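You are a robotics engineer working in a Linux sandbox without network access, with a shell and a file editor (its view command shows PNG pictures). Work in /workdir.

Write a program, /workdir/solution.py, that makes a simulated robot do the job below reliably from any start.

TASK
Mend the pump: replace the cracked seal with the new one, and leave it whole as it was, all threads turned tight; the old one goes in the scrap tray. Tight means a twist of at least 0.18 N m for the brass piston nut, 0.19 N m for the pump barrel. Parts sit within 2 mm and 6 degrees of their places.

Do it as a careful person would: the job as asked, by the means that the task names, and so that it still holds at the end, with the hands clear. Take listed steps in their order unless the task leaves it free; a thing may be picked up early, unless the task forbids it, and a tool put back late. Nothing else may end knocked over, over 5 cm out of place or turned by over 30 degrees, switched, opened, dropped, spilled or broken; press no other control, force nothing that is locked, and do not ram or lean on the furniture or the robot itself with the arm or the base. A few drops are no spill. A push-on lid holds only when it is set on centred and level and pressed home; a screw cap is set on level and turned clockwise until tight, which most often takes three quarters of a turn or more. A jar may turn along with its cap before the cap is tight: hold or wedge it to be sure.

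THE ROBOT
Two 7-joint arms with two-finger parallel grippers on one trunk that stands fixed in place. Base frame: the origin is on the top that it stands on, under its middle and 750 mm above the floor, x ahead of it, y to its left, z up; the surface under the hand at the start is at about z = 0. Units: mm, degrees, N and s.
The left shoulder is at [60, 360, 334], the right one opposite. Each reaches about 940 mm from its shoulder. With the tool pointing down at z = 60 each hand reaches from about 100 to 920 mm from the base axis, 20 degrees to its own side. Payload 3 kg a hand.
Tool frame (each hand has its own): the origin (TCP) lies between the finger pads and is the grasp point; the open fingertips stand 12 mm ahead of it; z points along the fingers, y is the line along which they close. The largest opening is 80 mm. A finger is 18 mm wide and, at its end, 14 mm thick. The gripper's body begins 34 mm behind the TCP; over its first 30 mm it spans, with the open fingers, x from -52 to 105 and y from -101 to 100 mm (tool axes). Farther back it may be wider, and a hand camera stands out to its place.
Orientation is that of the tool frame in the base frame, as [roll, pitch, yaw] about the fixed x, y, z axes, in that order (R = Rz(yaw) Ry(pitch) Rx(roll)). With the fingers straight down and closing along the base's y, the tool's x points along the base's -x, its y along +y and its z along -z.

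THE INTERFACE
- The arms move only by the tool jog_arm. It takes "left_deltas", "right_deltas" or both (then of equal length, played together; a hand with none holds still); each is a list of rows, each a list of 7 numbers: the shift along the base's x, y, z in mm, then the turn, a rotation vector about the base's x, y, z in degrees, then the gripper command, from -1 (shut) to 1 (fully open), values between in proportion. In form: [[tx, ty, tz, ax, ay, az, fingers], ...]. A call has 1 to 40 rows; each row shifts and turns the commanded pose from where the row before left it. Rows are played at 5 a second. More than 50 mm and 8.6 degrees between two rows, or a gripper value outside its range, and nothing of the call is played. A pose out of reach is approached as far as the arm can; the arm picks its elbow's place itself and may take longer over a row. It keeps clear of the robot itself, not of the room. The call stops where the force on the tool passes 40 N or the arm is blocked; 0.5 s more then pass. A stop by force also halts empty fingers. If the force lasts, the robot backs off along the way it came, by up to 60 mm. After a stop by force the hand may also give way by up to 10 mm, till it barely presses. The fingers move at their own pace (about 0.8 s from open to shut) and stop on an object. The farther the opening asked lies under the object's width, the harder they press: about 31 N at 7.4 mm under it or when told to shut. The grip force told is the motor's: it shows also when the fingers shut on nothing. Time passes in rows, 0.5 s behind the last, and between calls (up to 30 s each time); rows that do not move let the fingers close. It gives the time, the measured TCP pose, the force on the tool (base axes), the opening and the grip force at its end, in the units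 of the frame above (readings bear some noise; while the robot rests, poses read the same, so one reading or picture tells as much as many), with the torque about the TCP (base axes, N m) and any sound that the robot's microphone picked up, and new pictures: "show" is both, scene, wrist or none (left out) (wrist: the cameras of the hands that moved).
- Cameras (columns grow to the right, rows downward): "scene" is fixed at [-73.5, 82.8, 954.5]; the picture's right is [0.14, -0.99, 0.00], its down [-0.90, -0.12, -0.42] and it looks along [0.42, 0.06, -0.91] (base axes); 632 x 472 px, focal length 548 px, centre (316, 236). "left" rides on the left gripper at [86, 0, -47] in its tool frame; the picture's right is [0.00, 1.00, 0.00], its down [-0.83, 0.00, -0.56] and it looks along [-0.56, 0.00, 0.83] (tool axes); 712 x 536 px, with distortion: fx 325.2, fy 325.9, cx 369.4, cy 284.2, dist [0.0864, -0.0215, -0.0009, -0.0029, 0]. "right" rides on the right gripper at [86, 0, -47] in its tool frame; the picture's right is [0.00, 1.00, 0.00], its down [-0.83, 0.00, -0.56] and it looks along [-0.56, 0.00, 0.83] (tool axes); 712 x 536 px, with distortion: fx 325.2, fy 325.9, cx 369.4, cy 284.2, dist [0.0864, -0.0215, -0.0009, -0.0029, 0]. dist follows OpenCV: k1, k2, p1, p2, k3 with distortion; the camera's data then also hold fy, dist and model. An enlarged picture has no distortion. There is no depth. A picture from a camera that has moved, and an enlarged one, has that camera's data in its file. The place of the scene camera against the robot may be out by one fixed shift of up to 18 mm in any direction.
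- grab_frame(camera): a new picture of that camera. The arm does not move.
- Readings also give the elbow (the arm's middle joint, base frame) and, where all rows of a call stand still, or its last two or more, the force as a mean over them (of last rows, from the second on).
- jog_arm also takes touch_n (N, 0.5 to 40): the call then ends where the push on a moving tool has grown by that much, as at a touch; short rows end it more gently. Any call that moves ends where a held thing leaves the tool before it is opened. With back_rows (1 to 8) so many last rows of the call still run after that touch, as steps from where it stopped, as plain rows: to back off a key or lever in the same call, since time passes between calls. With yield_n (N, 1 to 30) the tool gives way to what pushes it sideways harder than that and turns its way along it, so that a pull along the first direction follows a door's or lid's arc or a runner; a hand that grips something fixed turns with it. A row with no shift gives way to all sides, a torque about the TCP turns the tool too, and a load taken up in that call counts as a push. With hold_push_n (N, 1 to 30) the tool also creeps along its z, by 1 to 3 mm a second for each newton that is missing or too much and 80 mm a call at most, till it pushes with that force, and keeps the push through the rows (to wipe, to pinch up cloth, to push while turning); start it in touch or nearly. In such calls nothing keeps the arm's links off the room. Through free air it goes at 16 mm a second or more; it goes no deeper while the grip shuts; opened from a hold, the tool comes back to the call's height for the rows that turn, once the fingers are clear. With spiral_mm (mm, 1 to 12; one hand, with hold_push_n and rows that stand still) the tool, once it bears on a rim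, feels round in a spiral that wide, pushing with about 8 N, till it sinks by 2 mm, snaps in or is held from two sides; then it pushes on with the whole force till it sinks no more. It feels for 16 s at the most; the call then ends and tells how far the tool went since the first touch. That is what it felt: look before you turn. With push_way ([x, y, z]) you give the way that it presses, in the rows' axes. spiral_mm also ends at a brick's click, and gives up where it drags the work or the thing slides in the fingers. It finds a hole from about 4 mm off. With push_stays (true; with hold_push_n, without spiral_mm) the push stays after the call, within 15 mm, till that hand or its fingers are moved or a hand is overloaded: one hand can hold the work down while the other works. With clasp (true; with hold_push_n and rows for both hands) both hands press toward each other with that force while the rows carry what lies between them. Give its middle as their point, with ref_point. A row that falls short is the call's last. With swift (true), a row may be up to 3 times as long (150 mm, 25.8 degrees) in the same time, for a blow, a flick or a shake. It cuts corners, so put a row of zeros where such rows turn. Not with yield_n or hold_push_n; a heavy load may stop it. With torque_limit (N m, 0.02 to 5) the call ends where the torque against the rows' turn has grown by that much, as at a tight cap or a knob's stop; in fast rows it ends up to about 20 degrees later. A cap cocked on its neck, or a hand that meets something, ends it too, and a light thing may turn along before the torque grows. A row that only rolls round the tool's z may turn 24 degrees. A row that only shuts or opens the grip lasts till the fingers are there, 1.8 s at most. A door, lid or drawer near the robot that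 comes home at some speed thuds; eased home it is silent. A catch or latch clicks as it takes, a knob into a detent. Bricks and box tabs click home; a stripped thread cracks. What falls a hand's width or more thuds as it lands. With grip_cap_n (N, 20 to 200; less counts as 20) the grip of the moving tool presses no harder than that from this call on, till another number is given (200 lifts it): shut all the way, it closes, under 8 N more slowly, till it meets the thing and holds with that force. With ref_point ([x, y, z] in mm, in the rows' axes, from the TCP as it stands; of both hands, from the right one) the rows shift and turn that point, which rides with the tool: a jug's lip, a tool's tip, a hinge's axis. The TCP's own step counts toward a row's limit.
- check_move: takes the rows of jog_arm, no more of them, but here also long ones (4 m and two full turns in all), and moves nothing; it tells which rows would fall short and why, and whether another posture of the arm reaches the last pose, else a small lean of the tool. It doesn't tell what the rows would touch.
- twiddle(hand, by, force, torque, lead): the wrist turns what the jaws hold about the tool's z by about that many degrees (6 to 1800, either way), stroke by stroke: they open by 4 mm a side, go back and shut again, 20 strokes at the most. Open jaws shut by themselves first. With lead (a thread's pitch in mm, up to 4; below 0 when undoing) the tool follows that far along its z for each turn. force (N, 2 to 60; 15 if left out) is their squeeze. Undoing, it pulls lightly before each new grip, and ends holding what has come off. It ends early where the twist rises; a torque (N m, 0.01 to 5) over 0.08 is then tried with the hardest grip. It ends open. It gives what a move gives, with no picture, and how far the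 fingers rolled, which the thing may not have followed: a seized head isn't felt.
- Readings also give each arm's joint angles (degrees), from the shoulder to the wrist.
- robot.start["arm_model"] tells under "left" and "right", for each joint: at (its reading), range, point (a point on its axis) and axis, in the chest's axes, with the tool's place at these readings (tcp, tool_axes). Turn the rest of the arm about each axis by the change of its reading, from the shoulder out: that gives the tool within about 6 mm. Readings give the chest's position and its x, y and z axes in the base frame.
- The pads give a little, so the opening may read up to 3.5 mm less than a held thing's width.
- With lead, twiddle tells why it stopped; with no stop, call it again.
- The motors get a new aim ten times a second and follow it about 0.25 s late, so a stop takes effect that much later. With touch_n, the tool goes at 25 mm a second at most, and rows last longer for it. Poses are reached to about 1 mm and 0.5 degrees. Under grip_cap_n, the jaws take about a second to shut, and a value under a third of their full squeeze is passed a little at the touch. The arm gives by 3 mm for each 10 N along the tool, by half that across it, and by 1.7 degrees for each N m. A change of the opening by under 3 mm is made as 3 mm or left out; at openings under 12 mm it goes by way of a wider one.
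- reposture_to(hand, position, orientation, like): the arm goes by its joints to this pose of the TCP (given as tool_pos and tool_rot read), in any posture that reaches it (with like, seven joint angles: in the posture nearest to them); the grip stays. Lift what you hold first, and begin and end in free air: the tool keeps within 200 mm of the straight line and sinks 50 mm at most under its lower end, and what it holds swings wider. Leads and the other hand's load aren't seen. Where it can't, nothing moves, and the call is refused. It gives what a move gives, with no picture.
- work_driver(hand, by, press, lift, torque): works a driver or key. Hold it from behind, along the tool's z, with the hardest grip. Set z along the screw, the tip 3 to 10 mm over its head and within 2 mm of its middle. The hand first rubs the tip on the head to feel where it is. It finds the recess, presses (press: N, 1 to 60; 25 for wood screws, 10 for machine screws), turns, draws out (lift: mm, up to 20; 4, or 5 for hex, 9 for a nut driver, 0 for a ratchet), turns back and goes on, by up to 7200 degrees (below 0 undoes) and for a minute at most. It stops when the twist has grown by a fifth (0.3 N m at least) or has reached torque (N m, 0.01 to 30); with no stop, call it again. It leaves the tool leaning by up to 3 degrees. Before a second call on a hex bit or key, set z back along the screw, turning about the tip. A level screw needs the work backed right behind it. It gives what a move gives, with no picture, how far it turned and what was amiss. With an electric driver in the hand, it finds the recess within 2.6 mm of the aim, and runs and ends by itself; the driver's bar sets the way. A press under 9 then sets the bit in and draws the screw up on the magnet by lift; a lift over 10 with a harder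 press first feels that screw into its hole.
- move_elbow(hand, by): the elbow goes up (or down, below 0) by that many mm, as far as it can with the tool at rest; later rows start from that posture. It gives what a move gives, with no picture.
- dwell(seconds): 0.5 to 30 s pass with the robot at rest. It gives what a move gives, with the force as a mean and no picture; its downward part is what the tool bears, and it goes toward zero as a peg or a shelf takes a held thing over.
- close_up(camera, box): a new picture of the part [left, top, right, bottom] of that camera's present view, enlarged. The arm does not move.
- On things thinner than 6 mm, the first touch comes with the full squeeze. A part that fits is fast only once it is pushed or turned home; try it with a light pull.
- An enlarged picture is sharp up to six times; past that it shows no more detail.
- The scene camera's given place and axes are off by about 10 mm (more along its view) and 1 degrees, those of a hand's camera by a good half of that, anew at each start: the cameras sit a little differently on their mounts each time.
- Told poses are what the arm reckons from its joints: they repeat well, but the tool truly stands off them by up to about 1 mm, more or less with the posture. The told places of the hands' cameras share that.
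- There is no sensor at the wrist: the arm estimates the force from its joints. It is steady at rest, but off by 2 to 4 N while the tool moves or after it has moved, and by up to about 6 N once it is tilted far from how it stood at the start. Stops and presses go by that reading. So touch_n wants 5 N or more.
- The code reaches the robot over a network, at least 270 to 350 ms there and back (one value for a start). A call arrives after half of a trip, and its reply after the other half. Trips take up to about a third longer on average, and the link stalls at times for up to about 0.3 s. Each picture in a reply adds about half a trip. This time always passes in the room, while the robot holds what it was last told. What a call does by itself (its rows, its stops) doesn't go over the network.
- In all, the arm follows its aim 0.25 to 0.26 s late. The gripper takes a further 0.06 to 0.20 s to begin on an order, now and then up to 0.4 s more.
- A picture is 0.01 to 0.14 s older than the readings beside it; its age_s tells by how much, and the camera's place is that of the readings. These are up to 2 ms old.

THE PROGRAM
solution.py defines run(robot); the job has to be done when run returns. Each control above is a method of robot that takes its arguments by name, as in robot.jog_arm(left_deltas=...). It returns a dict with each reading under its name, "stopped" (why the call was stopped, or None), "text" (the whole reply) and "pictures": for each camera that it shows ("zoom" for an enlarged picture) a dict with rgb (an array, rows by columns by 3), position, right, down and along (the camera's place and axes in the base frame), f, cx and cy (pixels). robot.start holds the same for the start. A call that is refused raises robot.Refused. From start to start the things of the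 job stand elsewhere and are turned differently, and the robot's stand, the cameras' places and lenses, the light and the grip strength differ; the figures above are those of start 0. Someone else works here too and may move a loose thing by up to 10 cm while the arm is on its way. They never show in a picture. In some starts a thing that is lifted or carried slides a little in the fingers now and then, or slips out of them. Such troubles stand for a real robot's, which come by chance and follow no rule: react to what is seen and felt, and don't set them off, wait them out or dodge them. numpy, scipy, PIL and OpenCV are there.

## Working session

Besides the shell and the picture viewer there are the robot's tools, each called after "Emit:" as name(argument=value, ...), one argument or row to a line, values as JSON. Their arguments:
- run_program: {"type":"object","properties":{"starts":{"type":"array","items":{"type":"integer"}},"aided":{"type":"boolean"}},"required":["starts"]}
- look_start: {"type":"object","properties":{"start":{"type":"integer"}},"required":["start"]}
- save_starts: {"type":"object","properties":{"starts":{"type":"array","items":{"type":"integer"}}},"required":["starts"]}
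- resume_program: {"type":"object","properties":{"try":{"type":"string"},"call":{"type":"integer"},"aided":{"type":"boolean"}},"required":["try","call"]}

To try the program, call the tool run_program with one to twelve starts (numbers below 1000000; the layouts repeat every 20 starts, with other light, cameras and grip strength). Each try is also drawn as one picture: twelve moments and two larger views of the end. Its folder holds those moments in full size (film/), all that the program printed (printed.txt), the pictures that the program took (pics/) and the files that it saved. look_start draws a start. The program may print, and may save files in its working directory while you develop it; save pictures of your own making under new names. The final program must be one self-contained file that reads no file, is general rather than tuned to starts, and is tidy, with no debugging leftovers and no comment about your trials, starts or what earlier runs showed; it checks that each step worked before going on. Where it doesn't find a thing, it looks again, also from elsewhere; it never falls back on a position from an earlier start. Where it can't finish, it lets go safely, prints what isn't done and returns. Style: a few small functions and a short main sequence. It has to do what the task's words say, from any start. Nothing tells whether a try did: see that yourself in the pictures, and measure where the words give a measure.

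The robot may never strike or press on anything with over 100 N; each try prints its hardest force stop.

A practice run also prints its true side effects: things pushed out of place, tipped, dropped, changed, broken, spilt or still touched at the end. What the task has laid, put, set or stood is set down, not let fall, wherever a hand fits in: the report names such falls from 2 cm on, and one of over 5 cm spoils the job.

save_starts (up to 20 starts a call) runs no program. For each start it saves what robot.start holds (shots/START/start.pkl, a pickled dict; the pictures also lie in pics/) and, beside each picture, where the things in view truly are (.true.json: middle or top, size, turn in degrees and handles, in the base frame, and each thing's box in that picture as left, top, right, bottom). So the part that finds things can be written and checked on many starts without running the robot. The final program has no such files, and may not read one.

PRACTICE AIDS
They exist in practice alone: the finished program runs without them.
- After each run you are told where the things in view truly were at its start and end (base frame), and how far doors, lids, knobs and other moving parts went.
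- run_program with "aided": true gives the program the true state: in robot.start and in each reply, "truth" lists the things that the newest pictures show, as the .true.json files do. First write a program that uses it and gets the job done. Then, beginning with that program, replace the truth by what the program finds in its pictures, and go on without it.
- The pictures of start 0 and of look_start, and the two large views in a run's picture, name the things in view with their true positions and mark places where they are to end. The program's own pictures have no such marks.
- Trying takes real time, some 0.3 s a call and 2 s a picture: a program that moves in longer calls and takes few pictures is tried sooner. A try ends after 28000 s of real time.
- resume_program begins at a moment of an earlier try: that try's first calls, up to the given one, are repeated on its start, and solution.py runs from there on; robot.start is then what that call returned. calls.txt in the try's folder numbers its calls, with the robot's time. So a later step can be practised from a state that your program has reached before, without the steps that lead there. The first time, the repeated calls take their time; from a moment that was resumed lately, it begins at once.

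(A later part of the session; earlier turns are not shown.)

View /workdir/tmp/m0.png

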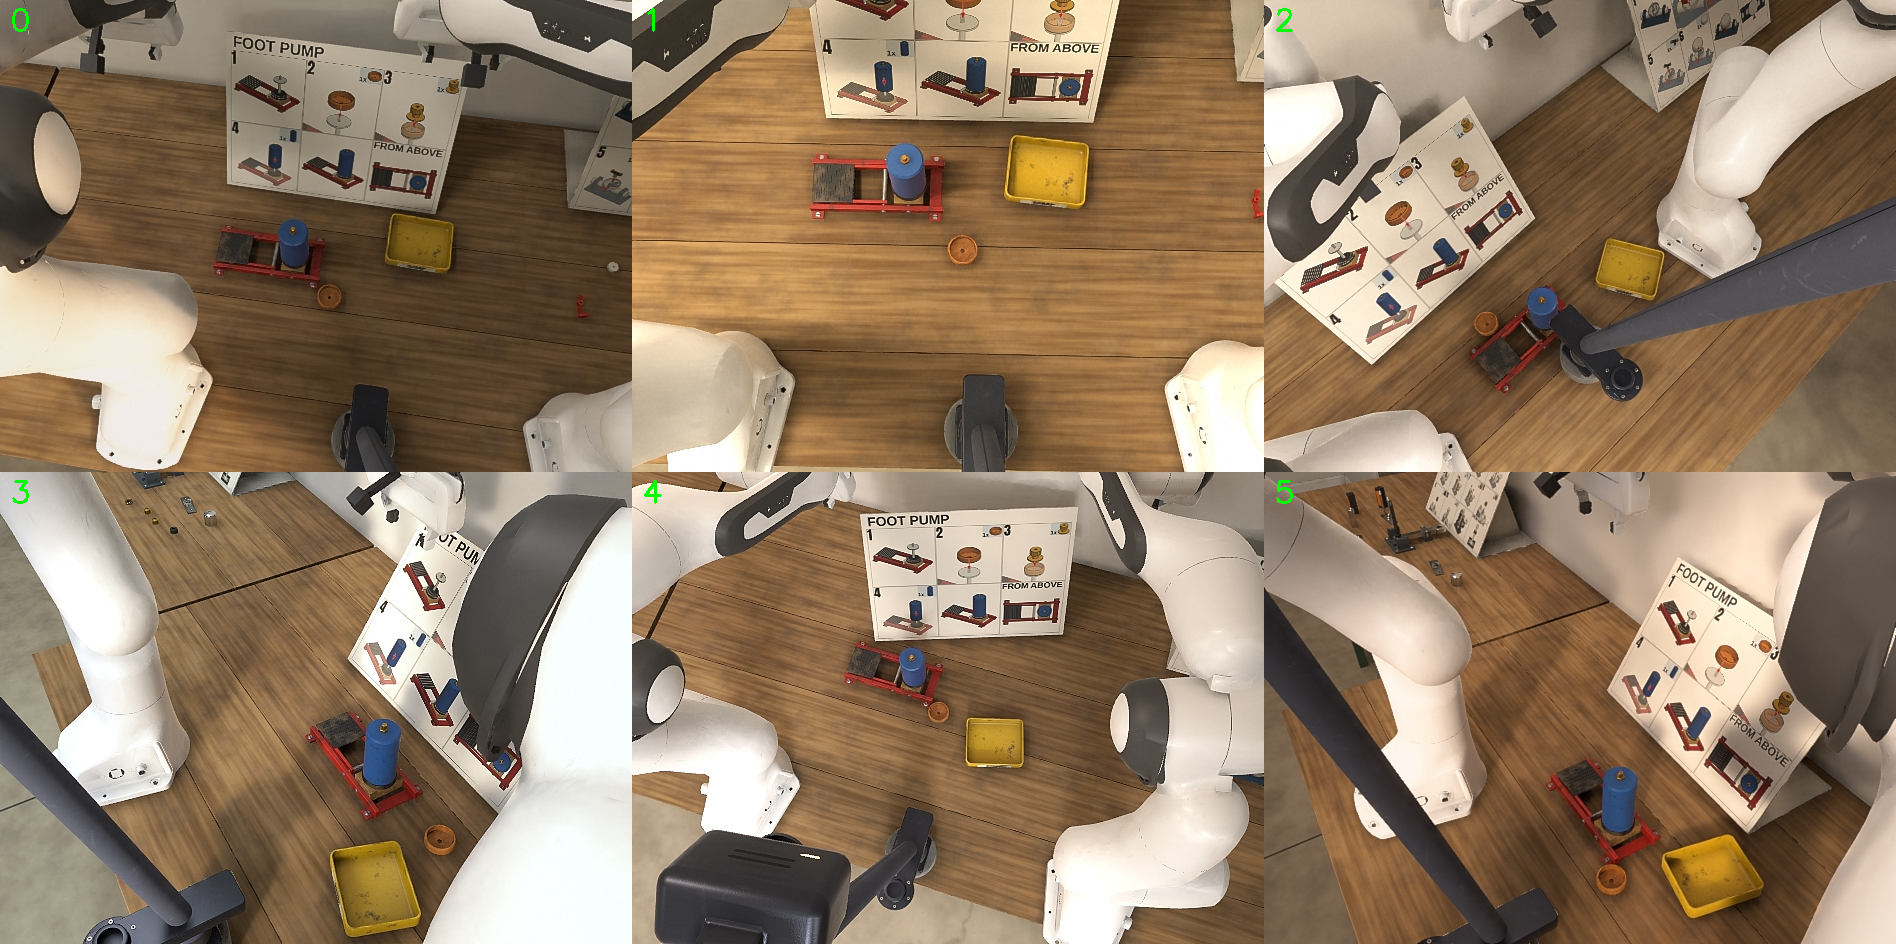

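View /workdir/tmp/m6.png

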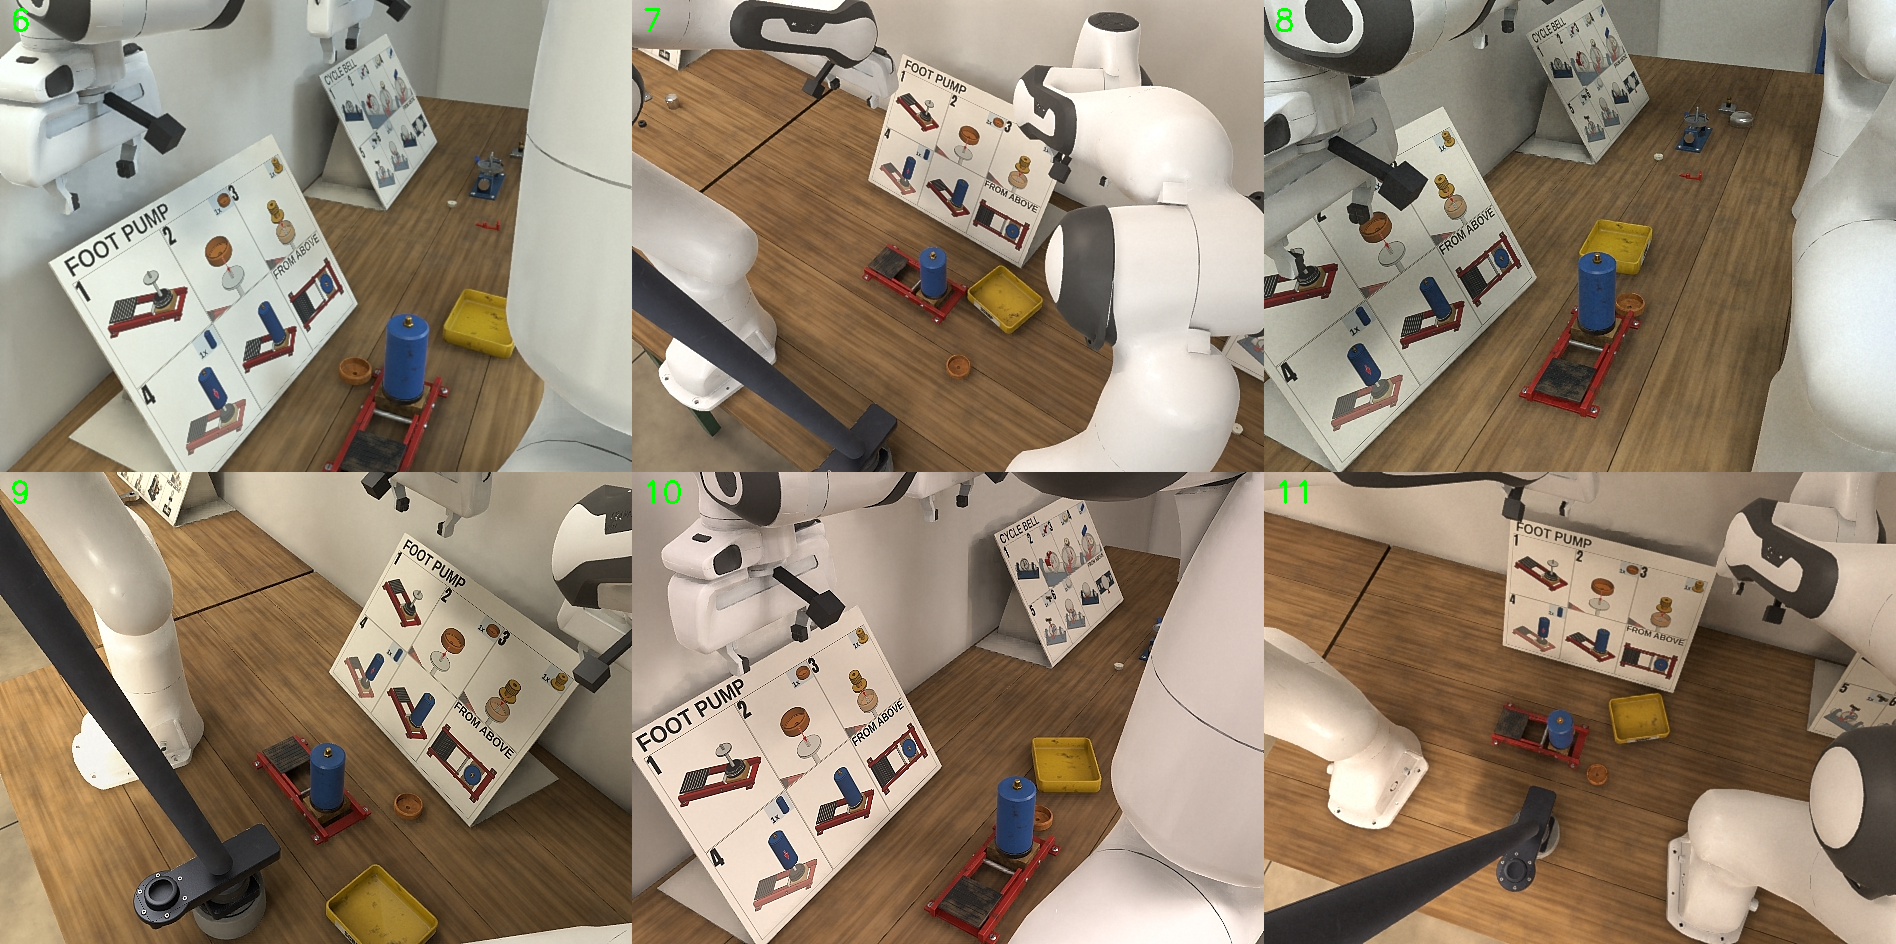

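View /workdir/tmp/m12.png

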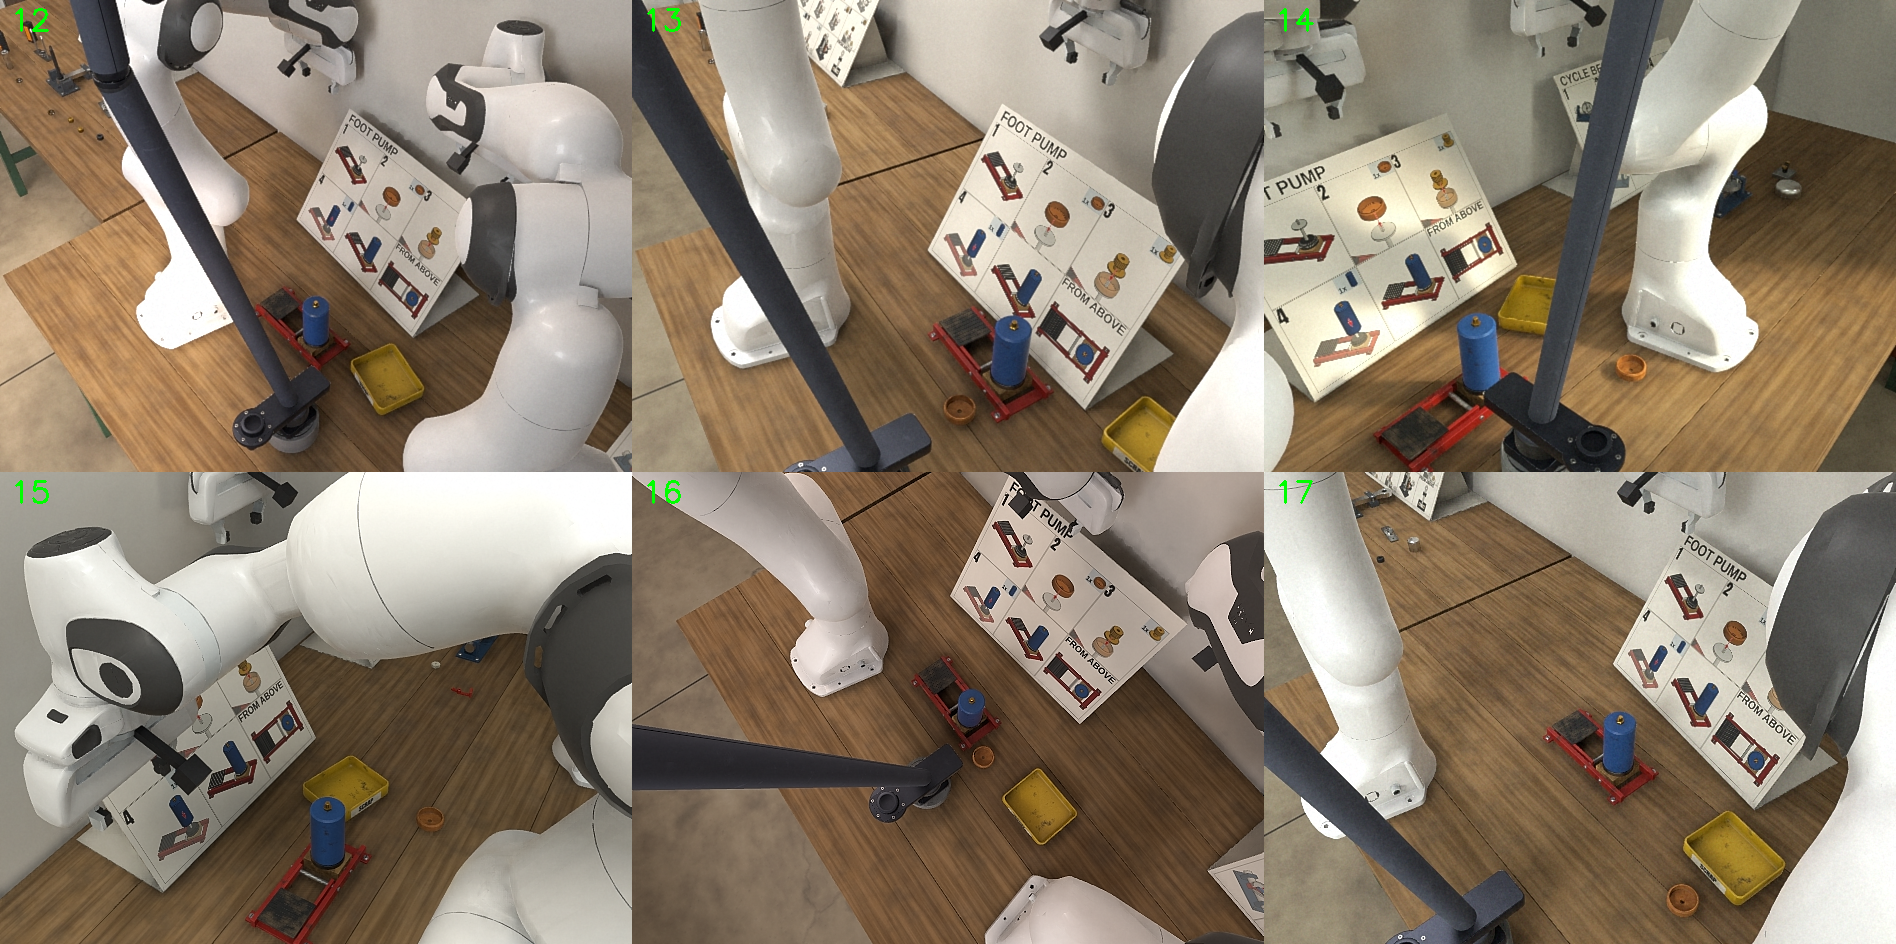

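View /workdir/tmp/m18.png

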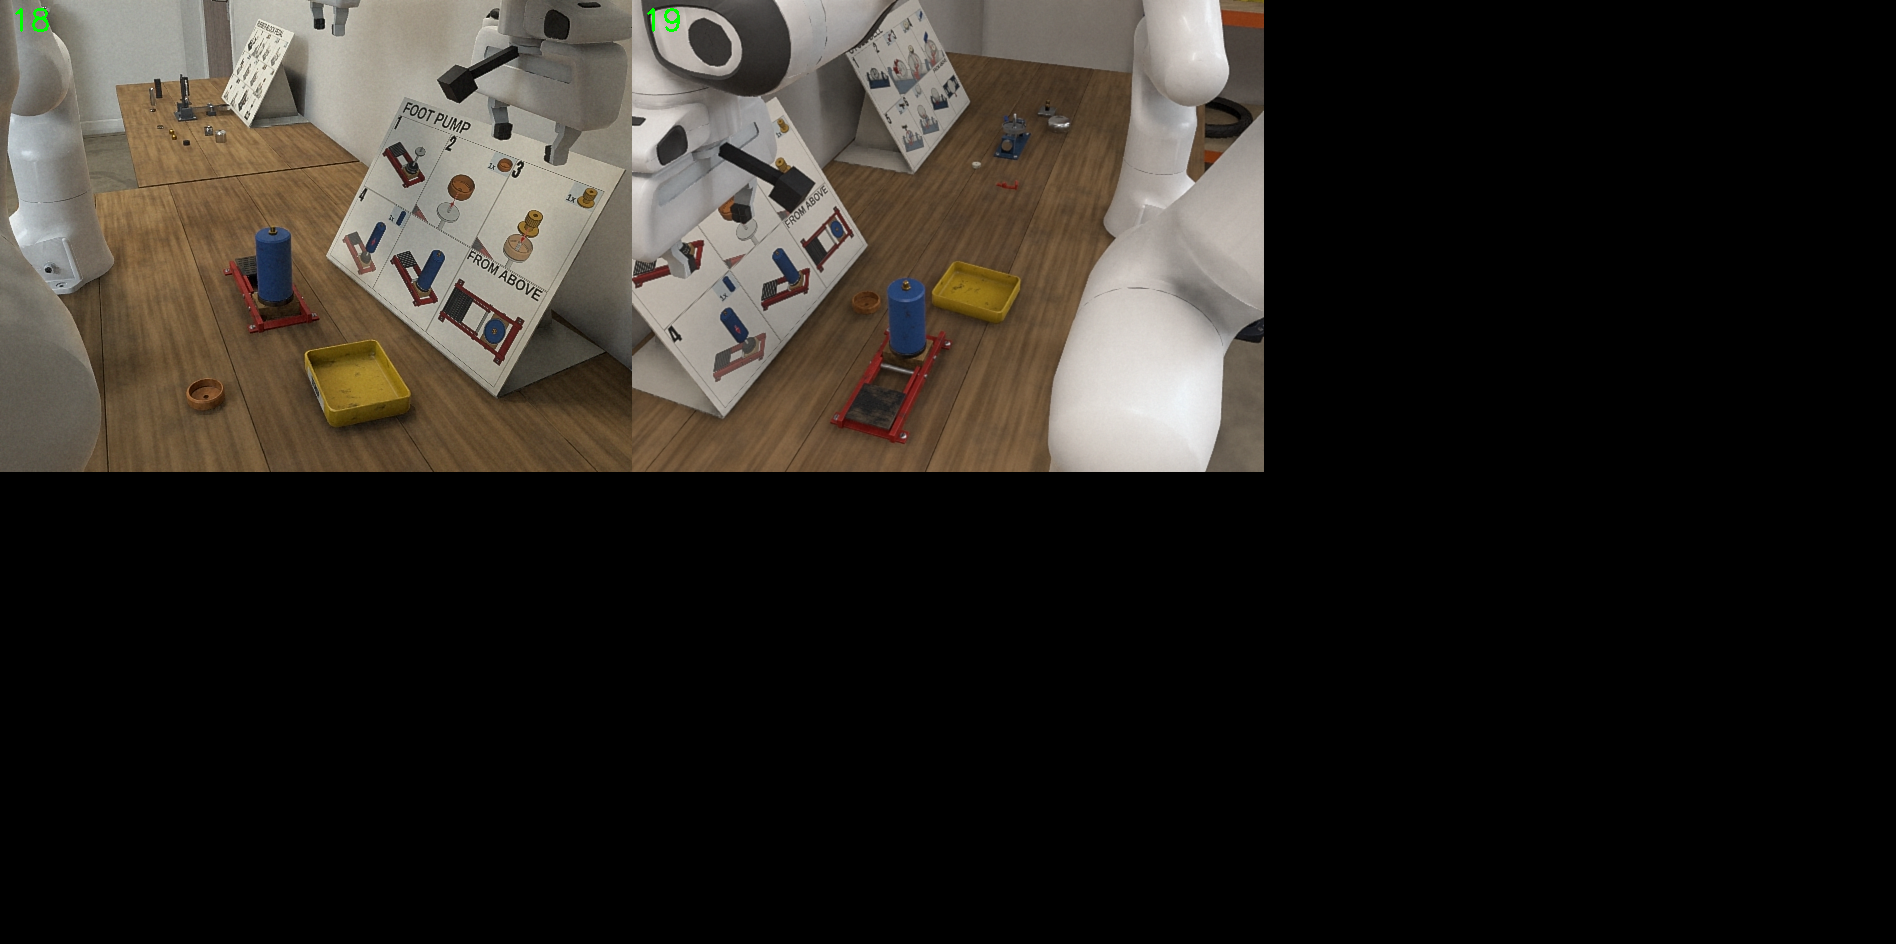

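```bash
cd /workdir; cat > lib.py <<'EOF'
import numpy as np, cv2, pickle
from scipy.spatial.transform import Rotation as Rot

def down(yaw=0.0):
    """Tool pointing down; yaw 0: camera on the side of the base (tool x = -base x)."""
    return Rot.from_euler('z', yaw, degrees=True) * Rot.from_euler('xyz', [180, 0, 180], degrees=True)

class Arm:
    def __init__(s, robot, side):
        s.robot, s.side = robot, side
        s.take(robot.start)
        s.grip = 1.0
    def take(s, r):
        s.r = r
        s.pos = np.array(r[s.side + '_tool_pos'], float)
        s.rot = Rot.from_euler('xyz', r[s.side + '_tool_rot'], degrees=True)
        s.force = np.array(r[s.side + '_contact_force'], float)
        s.torque = np.array(r[s.side + '_torque'], float)
        s.width = r[s.side + '_width']
        s.joints = r[s.side + '_joint angles']
        return r
    def rows(s, pos=None, rot=None, step=40, astep=8):
        d = np.zeros(3) if pos is None else np.array(pos, float) - s.pos
        a = np.zeros(3) if rot is None else (rot * s.rot.inv()).as_rotvec(degrees=True)
        n = int(max(1, np.ceil(np.linalg.norm(d) / step), np.ceil(np.linalg.norm(a) / astep)))
        return [[*map(float, d / n), *map(float, a / n), s.grip]] * n
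    def jog(s, rows, **kw):
        return s.take(s.robot.jog_arm(**{s.side + '_deltas': rows}, **kw))
    def go(s, pos=None, rot=None, step=40, astep=8, **kw):
        rows = s.rows(pos, rot, step, astep)
        for i in range(0, len(rows), 40):
            r = s.jog(rows[i:i + 40], **kw)
            if r['stopped']: break
        return r
    def fingers(s, width, **kw):
        s.grip = float(np.clip(width / 40 - 1, -1, 1))
        return s.jog([[0, 0, 0, 0, 0, 0, s.grip]], **kw)
    def say(s, tag):
        r = s.r
        print(tag, 't=%.1f' % r['clock'], 'pos', s.pos, 'rot', r[s.side + '_tool_rot'], 'F', s.force, 'T', s.torque, 'w', s.width, r[s.side + '_finger_force'], 'q', s.joints, 'STOP' if r['stopped'] else '', r['stopped'] or '')
    def extra(s):
        keys = ('clock', 'left_', 'right_', 'chest')
        print('   >>', ' | '.join(l for l in s.r['text'].split('\n') if not l.startswith(keys)))
EOF
cat > solution.py <<'EOF'
import sys; sys.path.insert(0, '/workdir')
from lib import *
def run(robot):
    print(robot.start.get('truth'))
    robot.close_up(camera='scene', box=[170, 0, 490, 130])
    robot.close_up(camera='scene', box=[230, 130, 350, 270])
    L = Arm(robot, 'left'); R = Arm(robot, 'right')
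    R.go([450, -300, 365]); R.say('r')
    L.go([355, 110, 320], show='wrist'); L.say('l'); print(L.r['text'])
    robot.close_up(camera='left', box=[200, 250, 550, 536])
    L.go([355, 110, 200], show='both'); L.say('l')
    L.go([355, 110, 170], show='wrist'); L.say('l')
    L.go([355, 110, 220]);
    L.go([257, 28, 220]);
    L.go([257, 28, 60], show='both'); L.say('l')
    L.go([257, 28, 220]);
EOF
```

```text
(no output)
```

Emit:
run_program(
  starts=[1],
  aided=true,
)

```text
start 1: the program ran to its end; ended at 17 s after 11 calls; force stops 0; side effects: none; picture: runs/002_start1/film.png
truly, at the start (base frame, mm): new seal middle [257.0, 28.0, 7.0], turned -112.0 degrees; pump barrel middle [355.0, 110.0, 84.0], turned -90.0 degrees; scrap tray top [380.0, -99.0, 4.0], turned -96.0 degrees; pump leaflet middle [563.0, 35.0, 133.0], turned -90.0 degrees; scrap tray middle [380.0, -99.0, 13.0], turned -96.0 degrees
truly, at the end (base frame, mm): new seal middle [257.0, 28.0, 7.0], turned -112.0 degrees; pump barrel middle [355.0, 110.0, 84.0], turned -90.0 degrees; scrap tray top [380.0, -99.0, 4.0], turned -96.0 degrees; scrap tray middle [380.0, -99.0, 13.0], turned -96.0 degrees; pump leaflet middle [563.0, 35.0, 133.0], turned -90.0 degrees; red thumb lever middle [340.0, -422.0, 8.0], turned -76.0 degrees; cream gear wheel middle [425.0, -485.0, 5.0], turned -90.0 degrees
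[{'name': 'new seal', 'centre': [257.0, 28.0, 7.0], 'size': [45.0, 45.0, 14.0], 'yaw': -112.0, 'tilt': 0, 'foot_top_z': [0.0, 14.0]}, {'name': 'pump barrel', 'centre': [355.0, 110.0, 84.0], 'size': [51.0, 51.0, 108.0], 'yaw': -90.0, 'tilt': 0, 'foot_top_z': [30.0, 138.0]}, {'name': 'scrap tray', 'top': [380.0, -99.0, 4.0], 'size': [114.0, 94.0], 'yaw': -96.0}, {'name': 'pump leaflet', 'centre': [563.0, 35.0, 133.0], 'size': [420.0, 193.0, 265.0], 'yaw': -90.0, 'tilt': 0, 'foot_top_z': [0.0, 265.0]}, {'name': 'scrap tray', 'centre': [380.0, -99.0, 13.0], 'size': [120.0, 100.0, 26.0], 'yaw': -96.0, 'tilt': 0, 'foot_top_z': [0.0, 26.0]}]
r t=3.7 pos [ 449.9 -300.4  365.1] rot [180.0, 0.0, -180.0] F [0.3 0.3 0. ] T [ 0.34  0.38 -0.13] w 80.0 0.0 q [12.6, -28.6, -3.5, 142.2, -1.8, 66.3, 10.3]  
l t=5.9 pos [354.4 109.8 320.2] rot [179.9, 0.0, -180.0] F [-0.2  0.5 -1.2] T [-0.04  0.16 -0.03] w 80.0 0.0 q [18.5, -29.6, 20.6, 148.1, 11.5, 60.4, 30.9]  
clock: 5.9
left_tool_pos: [354.4, 109.8, 320.2]
left_tool_rot: [179.9, 0.0, -180.0]
left_contact_force: [-0.2, 0.5, -1.2]
left_torque: [-0.04, 0.16, -0.03]
left_width: 80.0
left_finger_force: 0.0
left_joint angles: [18.5, -29.6, 20.6, 148.1, 11.5, 60.4, 30.9]
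left_elbow: [-33.1, 361.2, 646.9]
right_tool_pos: [450.1, -300.2, 365.1]
right_tool_rot: [180.0, 0.0, -180.0]
right_contact_force: [0.3, 0.3, 0.1]
right_torque: [0.33, 0.38, -0.11]
right_width: 80.0
right_finger_force: 0.0
right_joint angles: [12.6, -28.5, -3.5, 142.2, -1.8, 66.3, 10.3]
right_elbow: [-16.1, -381.9, 651.0]
left joints allow a turn about the tool's z of: [300.0, -120.0]
chest position: [0.1, 0.1, 334.0]
chest axes: [[1.0, 0.0, 0.0], [0.0, 1.0, 0.0], [0.0, 0.0, 1.0]]
l t=8.3 pos [355.4 110.2 200.1] rot [180.0, -0.1, -180.0] F [-0.1 -0.8  1.2] T [0.12 0.14 0.14] w 80.0 0.0 q [17.2, -16.1, 24.5, 156.9, 10.7, 38.4, 32.4]  
l t=9.7 pos [354.8 110.1 170.1] rot [180.0, 0.0, -180.0] F [0.2 0.4 1.3] T [-0.07  0.11  0.01] w 80.0 0.1 q [16.3, -11.1, 25.6, 158.1, 8.9, 32.3, 33.9]  
l t=14.7 pos [257.6  28.3  59.5] rot [179.9, 0.0, -180.0] F [-0.9 -1.3  0.2] T [0.18 0.02 0.02] w 80.0 0.1 q [24.7, 13.7, 27.9, 156.2, -28.8, 13.4, 80.0]
```

```bash
cd /workdir; ls runs/002_start1 runs/002_start1/*/; cat runs/002_start1/calls.txt; cat runs/002_start1/pics/*zoom.json
```

```text
runs/002_start1:
calls.txt
film
film.png
pics
printed.txt
solution.py

runs/002_start1/film/:
00_0s.png
01_0s.png
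02_6s.png
03_6s.png
04_6s.png
05_8s.png
06_8s.png
07_15s.png
08_15s.png
09_15s.png
10_17s.png
11_17s.png

runs/002_start1/pics/:
000_left.json
000_left.png
000_right.json
000_right.png
000_scene.json
000_scene.png
001_zoom.json
001_zoom.png
002_zoom.json
002_zoom.png
004_left.json
004_left.png
006_zoom.json
006_zoom.png
007_left.json
007_left.png
007_scene.json
007_scene.png
008_left.json
008_left.png
011_left.json
011_left.png
011_scene.json
011_scene.png
1 0.2 s close_up
2 0.7 s close_up
3 3.7 s jog_arm
4 5.9 s jog_arm
5 6.4 s close_up
6 8.3 s jog_arm
7 9.7 s jog_arm
8 11.1 s jog_arm
9 12.8 s jog_arm
10 14.7 s jog_arm
11 16.9 s jog_arm
{"position": [57.2, 50.4, 962.6], "right": [0.0222, -0.9998, 0.0], "down": [-0.9759, -0.0216, -0.2173], "along": [0.2172, 0.0048, -0.9761], "f": 1280.6, "cx": 288.4, "cy": 466.1, "age_s": 0.064}{"position": [57.2, 50.4, 962.6], "right": [0.0222, -0.9998, 0.0], "down": [-0.9759, -0.0216, -0.2173], "along": [0.2172, 0.0048, -0.9761], "f": 2186.1, "cx": 403.7, "cy": 357.4, "age_s": 0.107}{"position": [269.0, 110.6, 367.4], "right": [0.0013, 1.0, 0.001], "down": [0.8272, -0.0016, 0.5619], "along": [0.5619, 0.0001, -0.8272], "f": 635.0, "cx": 344.2, "cy": 66.5, "age_s": 0.035}
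```

View /workdir/runs/002_start1/film.png

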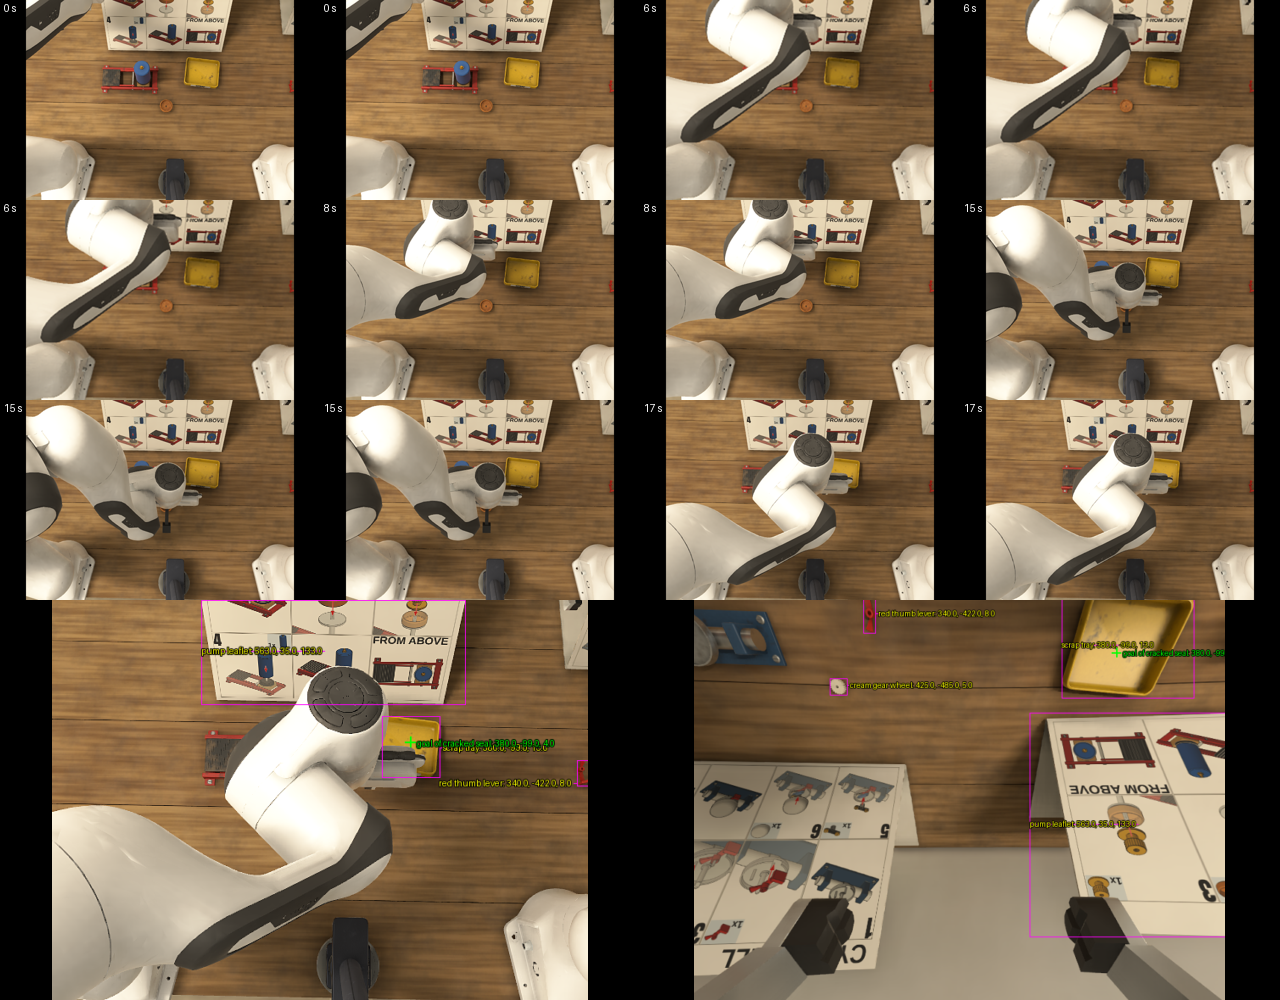

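```bash
cd /workdir; cat > mont.py <<'EOF'
import sys, cv2, numpy as np
out, cols = sys.argv[1], int(sys.argv[2])
W = int(sys.argv[3])
ims = []
for f in sys.argv[4:]:
    im = cv2.imread(f)
    H = int(W * 0.753)
    s = min(W / im.shape[1], H / im.shape[0])
    im = cv2.resize(im, None, fx=s, fy=s, interpolation=cv2.INTER_AREA if s < 1 else cv2.INTER_CUBIC)
    c = np.zeros((H, W, 3), np.uint8); c[:im.shape[0], :im.shape[1]] = im[:H, :W]
    p = f.split('/')
    cv2.putText(c, (p[1] + ' ' if len(p) > 2 else '') + p[-1][:-4], (5, 16), 0, 0.5, (0, 255, 0), 1)
    ims.append(c)
while len(ims) % cols: ims.append(np.zeros_like(ims[0]))
cv2.imwrite(out, np.vstack([np.hstack(ims[i:i + cols]) for i in range(0, len(ims), cols)]))
EOF
P=runs/002_start1/pics; python3 mont.py tmp/a.png 3 640 $P/002_zoom.png $P/004_left.png $P/006_zoom.png $P/007_left.png $P/008_left.png $P/011_left.png
```

```text
(no output)
```

View /workdir/tmp/a.png

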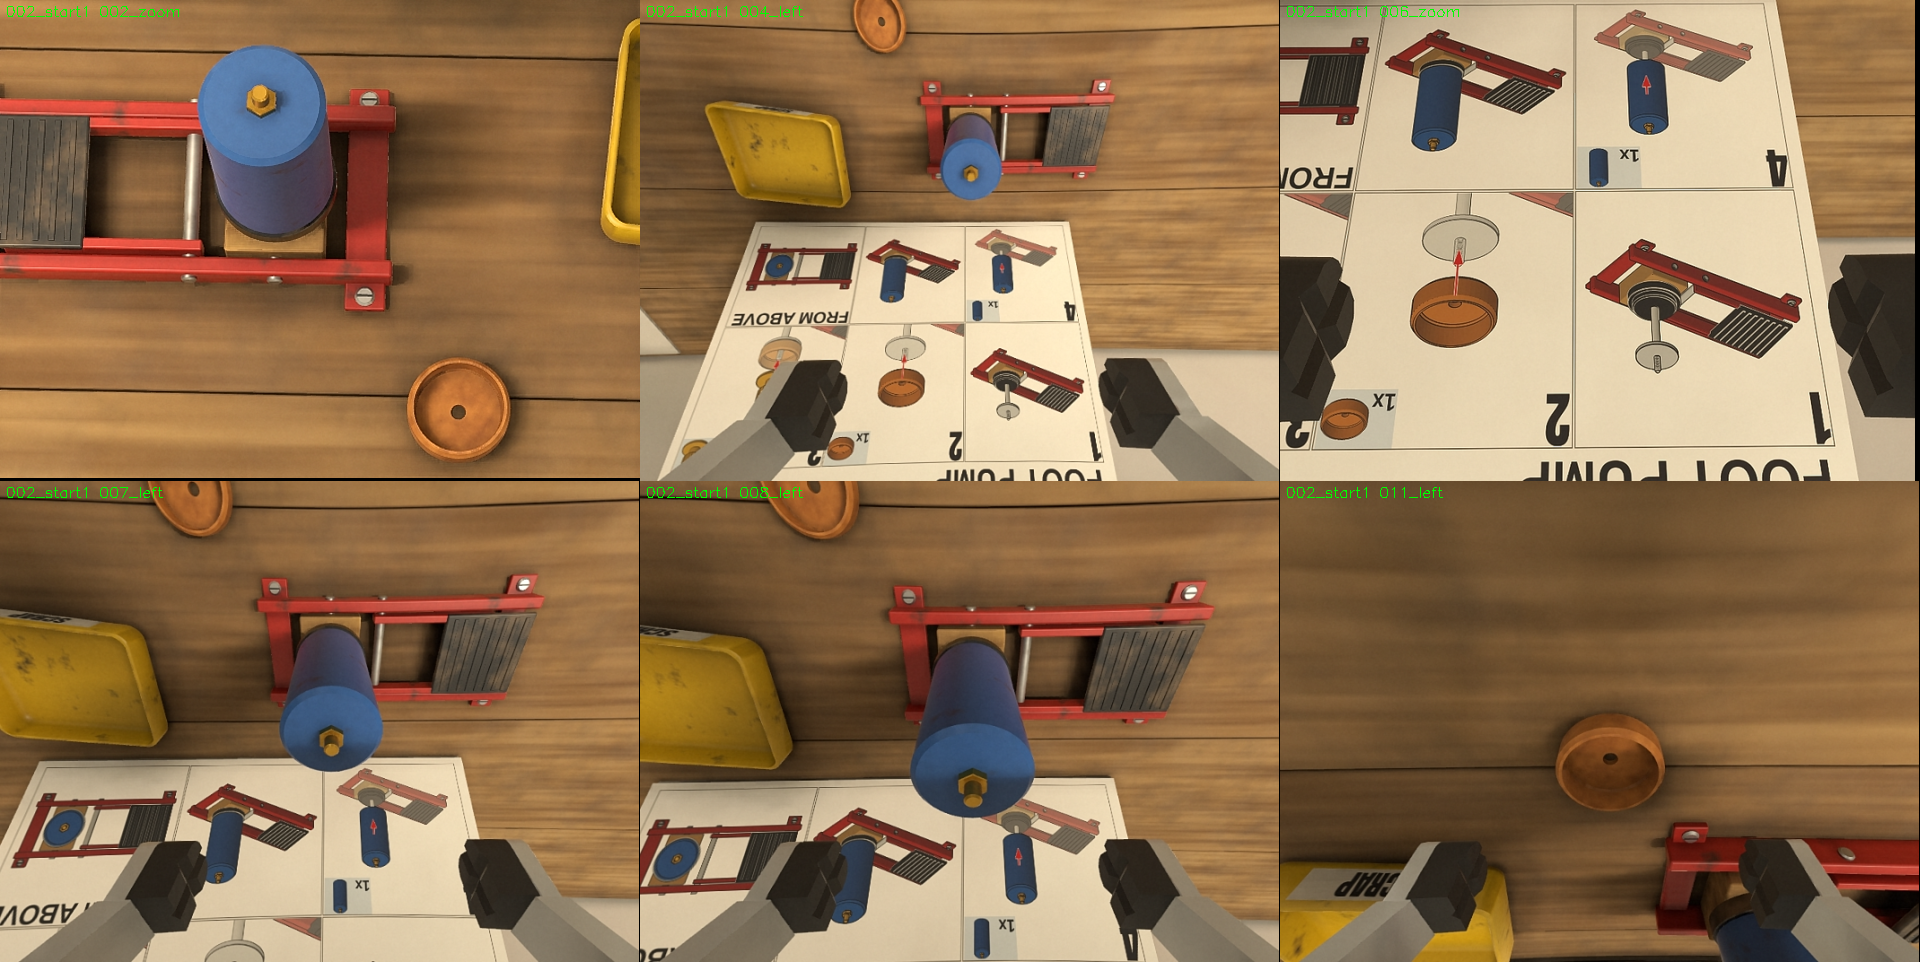

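```bash
cd /workdir; cat > solution.py <<'EOF'
import sys; sys.path.insert(0, '/workdir')
from lib import *
def run(robot):
    L = Arm(robot, 'left'); R = Arm(robot, 'right')
    R.go([450, -300, 365]); R.say('r')
    L.go([355, 110, 320]); L.say('l')
    L.go([355, 110, 170]); L.say('l')
    L.go([355, 110, 112], step=15); L.say('l')
    L.go([355, 110, 112]); L.say('l')
    L.fingers(0, show='wrist'); L.say('grip'); L.extra()
    for i in range(6):
        L.jog([[0,0,0,0,0,4,L.grip]]*2); L.say('turn')
    for i in range(3):
        L.jog([[0,0,0,0,0,8,L.grip]]*2); L.say('turn')
    L.fingers(80); L.say('open')
    L.go(None, down(0)); L.say('back')
    for i in range(3):
        L.take(robot.twiddle(hand='left', by=-360, force=20, lead=-2)); L.say('tw'); L.extra()
        r = robot.grab_frame(camera='left')
        print([t for t in r.get('truth', []) if 'leaf' not in t['name'] and 'tray' not in t['name']])
        if L.width < 53: break
EOF
```

```text
(no output)
```

Emit:
run_program(
  starts=[1],
  aided=true,
)

```text
start 1: the program ran to its end; ended at 133 s after 23 calls; force stops 0; side effects: pump barrel is still touched; picture: runs/003_start1/film.png
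truly, at the start (base frame, mm): new seal middle [257.0, 28.0, 7.0], turned -112.0 degrees; pump barrel middle [355.0, 110.0, 84.0], turned -90.0 degrees; scrap tray top [380.0, -99.0, 4.0], turned -96.0 degrees; pump leaflet middle [563.0, 35.0, 133.0], turned -90.0 degrees; scrap tray middle [380.0, -99.0, 13.0], turned -96.0 degrees
truly, at the end (base frame, mm): new seal middle [257.0, 28.0, 7.0], turned -112.0 degrees; pump barrel middle [355.0, 110.0, 94.0], turned 12.0 degrees; scrap tray top [380.0, -99.0, 4.0], turned -96.0 degrees; pump leaflet middle [563.0, 35.0, 133.0], turned -90.0 degrees; scrap tray middle [380.0, -99.0, 13.0], turned -96.0 degrees; red thumb lever middle [340.0, -422.0, 8.0], turned -76.0 degrees; cream gear wheel middle [425.0, -485.0, 5.0], turned -90.0 degrees
18] w 51.0 27.4 q [129.7, 13.1, -82.6, 157.2, 33.4, 24.6, 96.4]  
turn t=25.9 pos [354.7 110.4 112.5] rot [-180.0, -0.2, -84.0] F [-0.6  1.3  0.7] T [0.02 0.03 0.03] w 51.0 27.2 q [131.7, 20.0, -82.6, 155.9, 45.0, 28.9, 104.5]  
open t=27.1 pos [354.9 109.5 112.3] rot [-180.0, -0.2, -84.0] F [-0.2 -0.3 -1.8] T [ 0.04  0.03 -0.01] w 80.0 0.0 q [131.5, 20.0, -82.3, 155.7, 44.9, 28.9, 104.6]  
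back t=30.6 pos [355.2 109.8 111.9] rot [-180.0, 0.1, 179.9] F [-1.5 -0.3 -0.6] T [ 0.05  0.05 -0.03] w 80.0 0.0 q [120.6, 3.7, -78.0, 158.5, 10.2, 21.0, 33.0]  
tw t=75.0 pos [354.5 109.9 114.1] rot [179.9, -0.3, 0.0] F [-0.4 -1.3 -1.3] T [0.09 0.01 0.  ] w 64.0 0.0 q [62.9, 0.1, -22.5, 159.0, -0.2, 20.6, -139.4]  
   >> fingers rolled: -360.0 | strokes: 4
[{'name': 'new seal', 'centre': [257.0, 28.0, 7.0], 'size': [45.0, 45.0, 14.0], 'yaw': -112.0, 'tilt': 0, 'foot_top_z': [0.0, 14.0]}, {'name': 'pump barrel', 'centre': [355.0, 110.0, 86.0], 'size': [51.0, 51.0, 108.0], 'yaw': 11.0, 'tilt': 0, 'foot_top_z': [32.0, 140.0]}, {'name': 'red thumb lever', 'centre': [340.0, -422.0, 8.0], 'size': [24.0, 44.0, 15.0], 'yaw': -76.0, 'tilt': 0, 'foot_top_z': [0.0, 15.0]}]
tw t=100.3 pos [354.1 109.9 115. ] rot [179.7, 0.2, -179.8] F [-1.1  0.3 -0.6] T [ 0.    0.04 -0.03] w 64.0 0.1 q [48.0, 0.0, -7.6, 158.8, -0.9, 21.3, 41.4]  
   >> fingers rolled: -360.0 | strokes: 3
[{'name': 'new seal', 'centre': [257.0, 28.0, 7.0], 'size': [45.0, 45.0, 14.0], 'yaw': -112.0, 'tilt': 0, 'foot_top_z': [0.0, 14.0]}, {'name': 'pump barrel', 'centre': [355.0, 110.0, 88.0], 'size': [51.0, 51.0, 108.0], 'yaw': 11.0, 'tilt': 0, 'foot_top_z': [34.0, 142.0]}, {'name': 'red thumb lever', 'centre': [340.0, -422.0, 8.0], 'size': [24.0, 44.0, 15.0], 'yaw': -76.0, 'tilt': 0, 'foot_top_z': [0.0, 15.0]}]
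tw t=131.8 pos [354.6 110.2 120.4] rot [179.5, 0.6, -179.7] F [-0.4 -0.7 -1.3] T [0.03 0.09 0.03] w 50.0 16.0 q [35.7, -1.1, 4.6, 158.9, -1.8, 22.2, 42.3] STOP it has come off its thread and is still held
   >> fingers rolled: -360.0 | strokes: 3 | stopped: it has come off its thread and is still held
[{'name': 'new seal', 'centre': [257.0, 28.0, 7.0], 'size': [45.0, 45.0, 14.0], 'yaw': -112.0, 'tilt': 0, 'foot_top_z': [0.0, 14.0]}, {'name': 'pump barrel', 'centre': [355.0, 110.0, 94.0], 'size': [51.0, 51.0, 108.0], 'yaw': 12.0, 'tilt': 0, 'foot_top_z': [40.0, 148.0]}, {'name': 'red thumb lever', 'centre': [340.0, -422.0, 8.0], 'size': [24.0, 44.0, 15.0], 'yaw': -76.0, 'tilt': 0, 'foot_top_z': [0.0, 15.0]}]
```

```bash
cd /workdir; cut -c1-250 runs/003_start1/printed.txt | head -20; cat runs/003_start1/calls.txt
```

```text
r t=2.7 pos [ 450.5 -299.9  365.1] rot [180.0, 0.0, -180.0] F [ 1.5  0.3 -1.2] T [ 0.11  0.55 -0.1 ] w 80.0 0.0 q [12.7, -28.4, -3.5, 142.1, -1.8, 66.3, 10.3]  
l t=4.7 pos [354.3 109.9 319.6] rot [179.8, 0.1, 180.0] F [ 0.1 -0.3 -1.4] T [0.   0.17 0.21] w 80.0 0.1 q [18.4, -29.6, 20.7, 148.2, 11.4, 60.3, 31.0]  
l t=6.5 pos [355.4 110.  169.7] rot [179.9, -0.1, 180.0] F [-0.8 -1.1 -0.7] T [ 0.09  0.03 -0.02] w 80.0 0.0 q [16.2, -11.0, 25.7, 158.0, 8.9, 32.4, 33.8]  
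l t=8.2 pos [355.4 110.3 112.7] rot [-180.0, 0.0, 180.0] F [-0.9 -0.2 -0.4] T [ 0.05 -0.02  0.03] w 80.0 0.0 q [13.5, 0.6, 26.5, 158.6, -0.8, 20.9, 40.8]  
l t=9.3 pos [355.  110.  111.6] rot [-180.0, 0.0, 179.9] F [ 2.  -0.4  0.3] T [0.13 0.39 0.11] w 80.0 0.2 q [13.5, 0.8, 26.5, 158.6, -1.1, 20.7, 41.0]  
grip t=11.3 pos [355.1 110.  112.1] rot [-180.0, 0.0, 180.0] F [1.1 0.3 0. ] T [0.04 0.24 0.06] w 51.0 27.0 q [13.5, 0.7, 26.5, 158.7, -0.9, 20.7, 40.9]  
   >> left joints allow a turn about the tool's z of: [250.0, -70.0]
turn t=12.7 pos [355.1 110.  112.1] rot [180.0, 0.0, -172.5] F [-1.5 -0.6  1. ] T [ 0.    0.05 -0.26] w 51.0 27.0 q [13.7, 0.7, 26.4, 158.7, -0.9, 20.7, 48.4]  
turn t=14.0 pos [355.1 110.1 112.2] rot [-180.0, 0.0, -164.3] F [-0.1 -0.5 -0.1] T [ 0.09  0.1  -0.11] w 51.0 26.9 q [13.8, 0.7, 26.2, 158.7, -0.8, 20.7, 56.5]  
turn t=15.3 pos [355.1 110.1 112.2] rot [-180.0, 0.0, -156.2] F [-0.2 -0.8  1.5] T [0.02 0.06 0.1 ] w 51.0 26.9 q [14.0, 0.7, 26.1, 158.7, -0.8, 20.7, 64.6]  
turn t=16.5 pos [355.1 110.2 112.2] rot [-180.0, 0.0, -148.0] F [-0.5 -0.7 -0.2] T [0.01 0.07 0.12] w 51.0 27.4 q [14.1, 0.7, 25.9, 158.7, -0.8, 20.7, 72.8]  
turn t=17.8 pos [355.  110.2 112.3] rot [180.0, 0.0, -140.2] F [-0.6 -1.1  0.8] T [0.06 0.02 0.06] w 51.0 26.7 q [14.3, 0.6, 25.8, 158.7, -0.7, 20.7, 80.6]  
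turn t=19.1 pos [355.  110.3 112.3] rot [180.0, 0.0, -131.9] F [-0.1 -0.5  0.7] T [0.17 0.09 0.06] w 51.0 27.1 q [14.4, 0.6, 25.6, 158.7, -0.7, 20.7, 88.9]  
turn t=20.4 pos [354.9 110.3 112.4] rot [-180.0, 0.0, -116.0] F [ 1.  -0.9  0.7] T [0.17 0.2  0.11] w 51.0 27.2 q [14.7, 0.6, 25.4, 158.7, -0.7, 20.8, 104.8]  
turn t=24.4 pos [354.8 110.3 112.5] rot [-180.0, -0.4, -100.0] F [-0.3  0.3  1. ] T [-0.04  0.1   0.18] w 51.0 27.4 q [129.7, 13.1, -82.6, 157.2, 33.4, 24.6, 96.4]  
turn t=25.9 pos [354.7 110.4 112.5] rot [-180.0, -0.2, -84.0] F [-0.6  1.3  0.7] T [0.02 0.03 0.03] w 51.0 27.2 q [131.7, 20.0, -82.6, 155.9, 45.0, 28.9, 104.5]  
open t=27.1 pos [354.9 109.5 112.3] rot [-180.0, -0.2, -84.0] F [-0.2 -0.3 -1.8] T [ 0.04  0.03 -0.01] w 80.0 0.0 q [131.5, 20.0, -82.3, 155.7, 44.9, 28.9, 104.6]  
back t=30.6 pos [355.2 109.8 111.9] rot [-180.0, 0.1, 179.9] F [-1.5 -0.3 -0.6] T [ 0.05  0.05 -0.03] w 80.0 0.0 q [120.6, 3.7, -78.0, 158.5, 10.2, 21.0, 33.0]  
tw t=75.0 pos [354.5 109.9 114.1] rot [179.9, -0.3, 0.0] F [-0.4 -1.3 -1.3] T [0.09 0.01 0.  ] w 64.0 0.0 q [62.9, 0.1, -22.5, 159.0, -0.2, 20.6, -139.4]  
   >> fingers rolled: -360.0 | strokes: 4
1 2.7 s jog_arm
2 4.7 s jog_arm
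3 6.5 s jog_arm
4 8.2 s jog_arm
5 9.3 s jog_arm
6 11.3 s jog_arm
7 12.7 s jog_arm
8 14.0 s jog_arm
9 15.3 s jog_arm
10 16.5 s jog_arm
11 17.8 s jog_arm
12 19.1 s jog_arm
13 20.4 s jog_arm
14 24.4 s jog_arm
15 25.9 s jog_arm
16 27.1 s jog_arm
17 30.6 s jog_arm
18 75.0 s twiddle
19 75.4 s grab_frame
20 100.3 s twiddle
21 100.7 s grab_frame
22 131.8 s twiddle
23 132.2 s grab_frame
```

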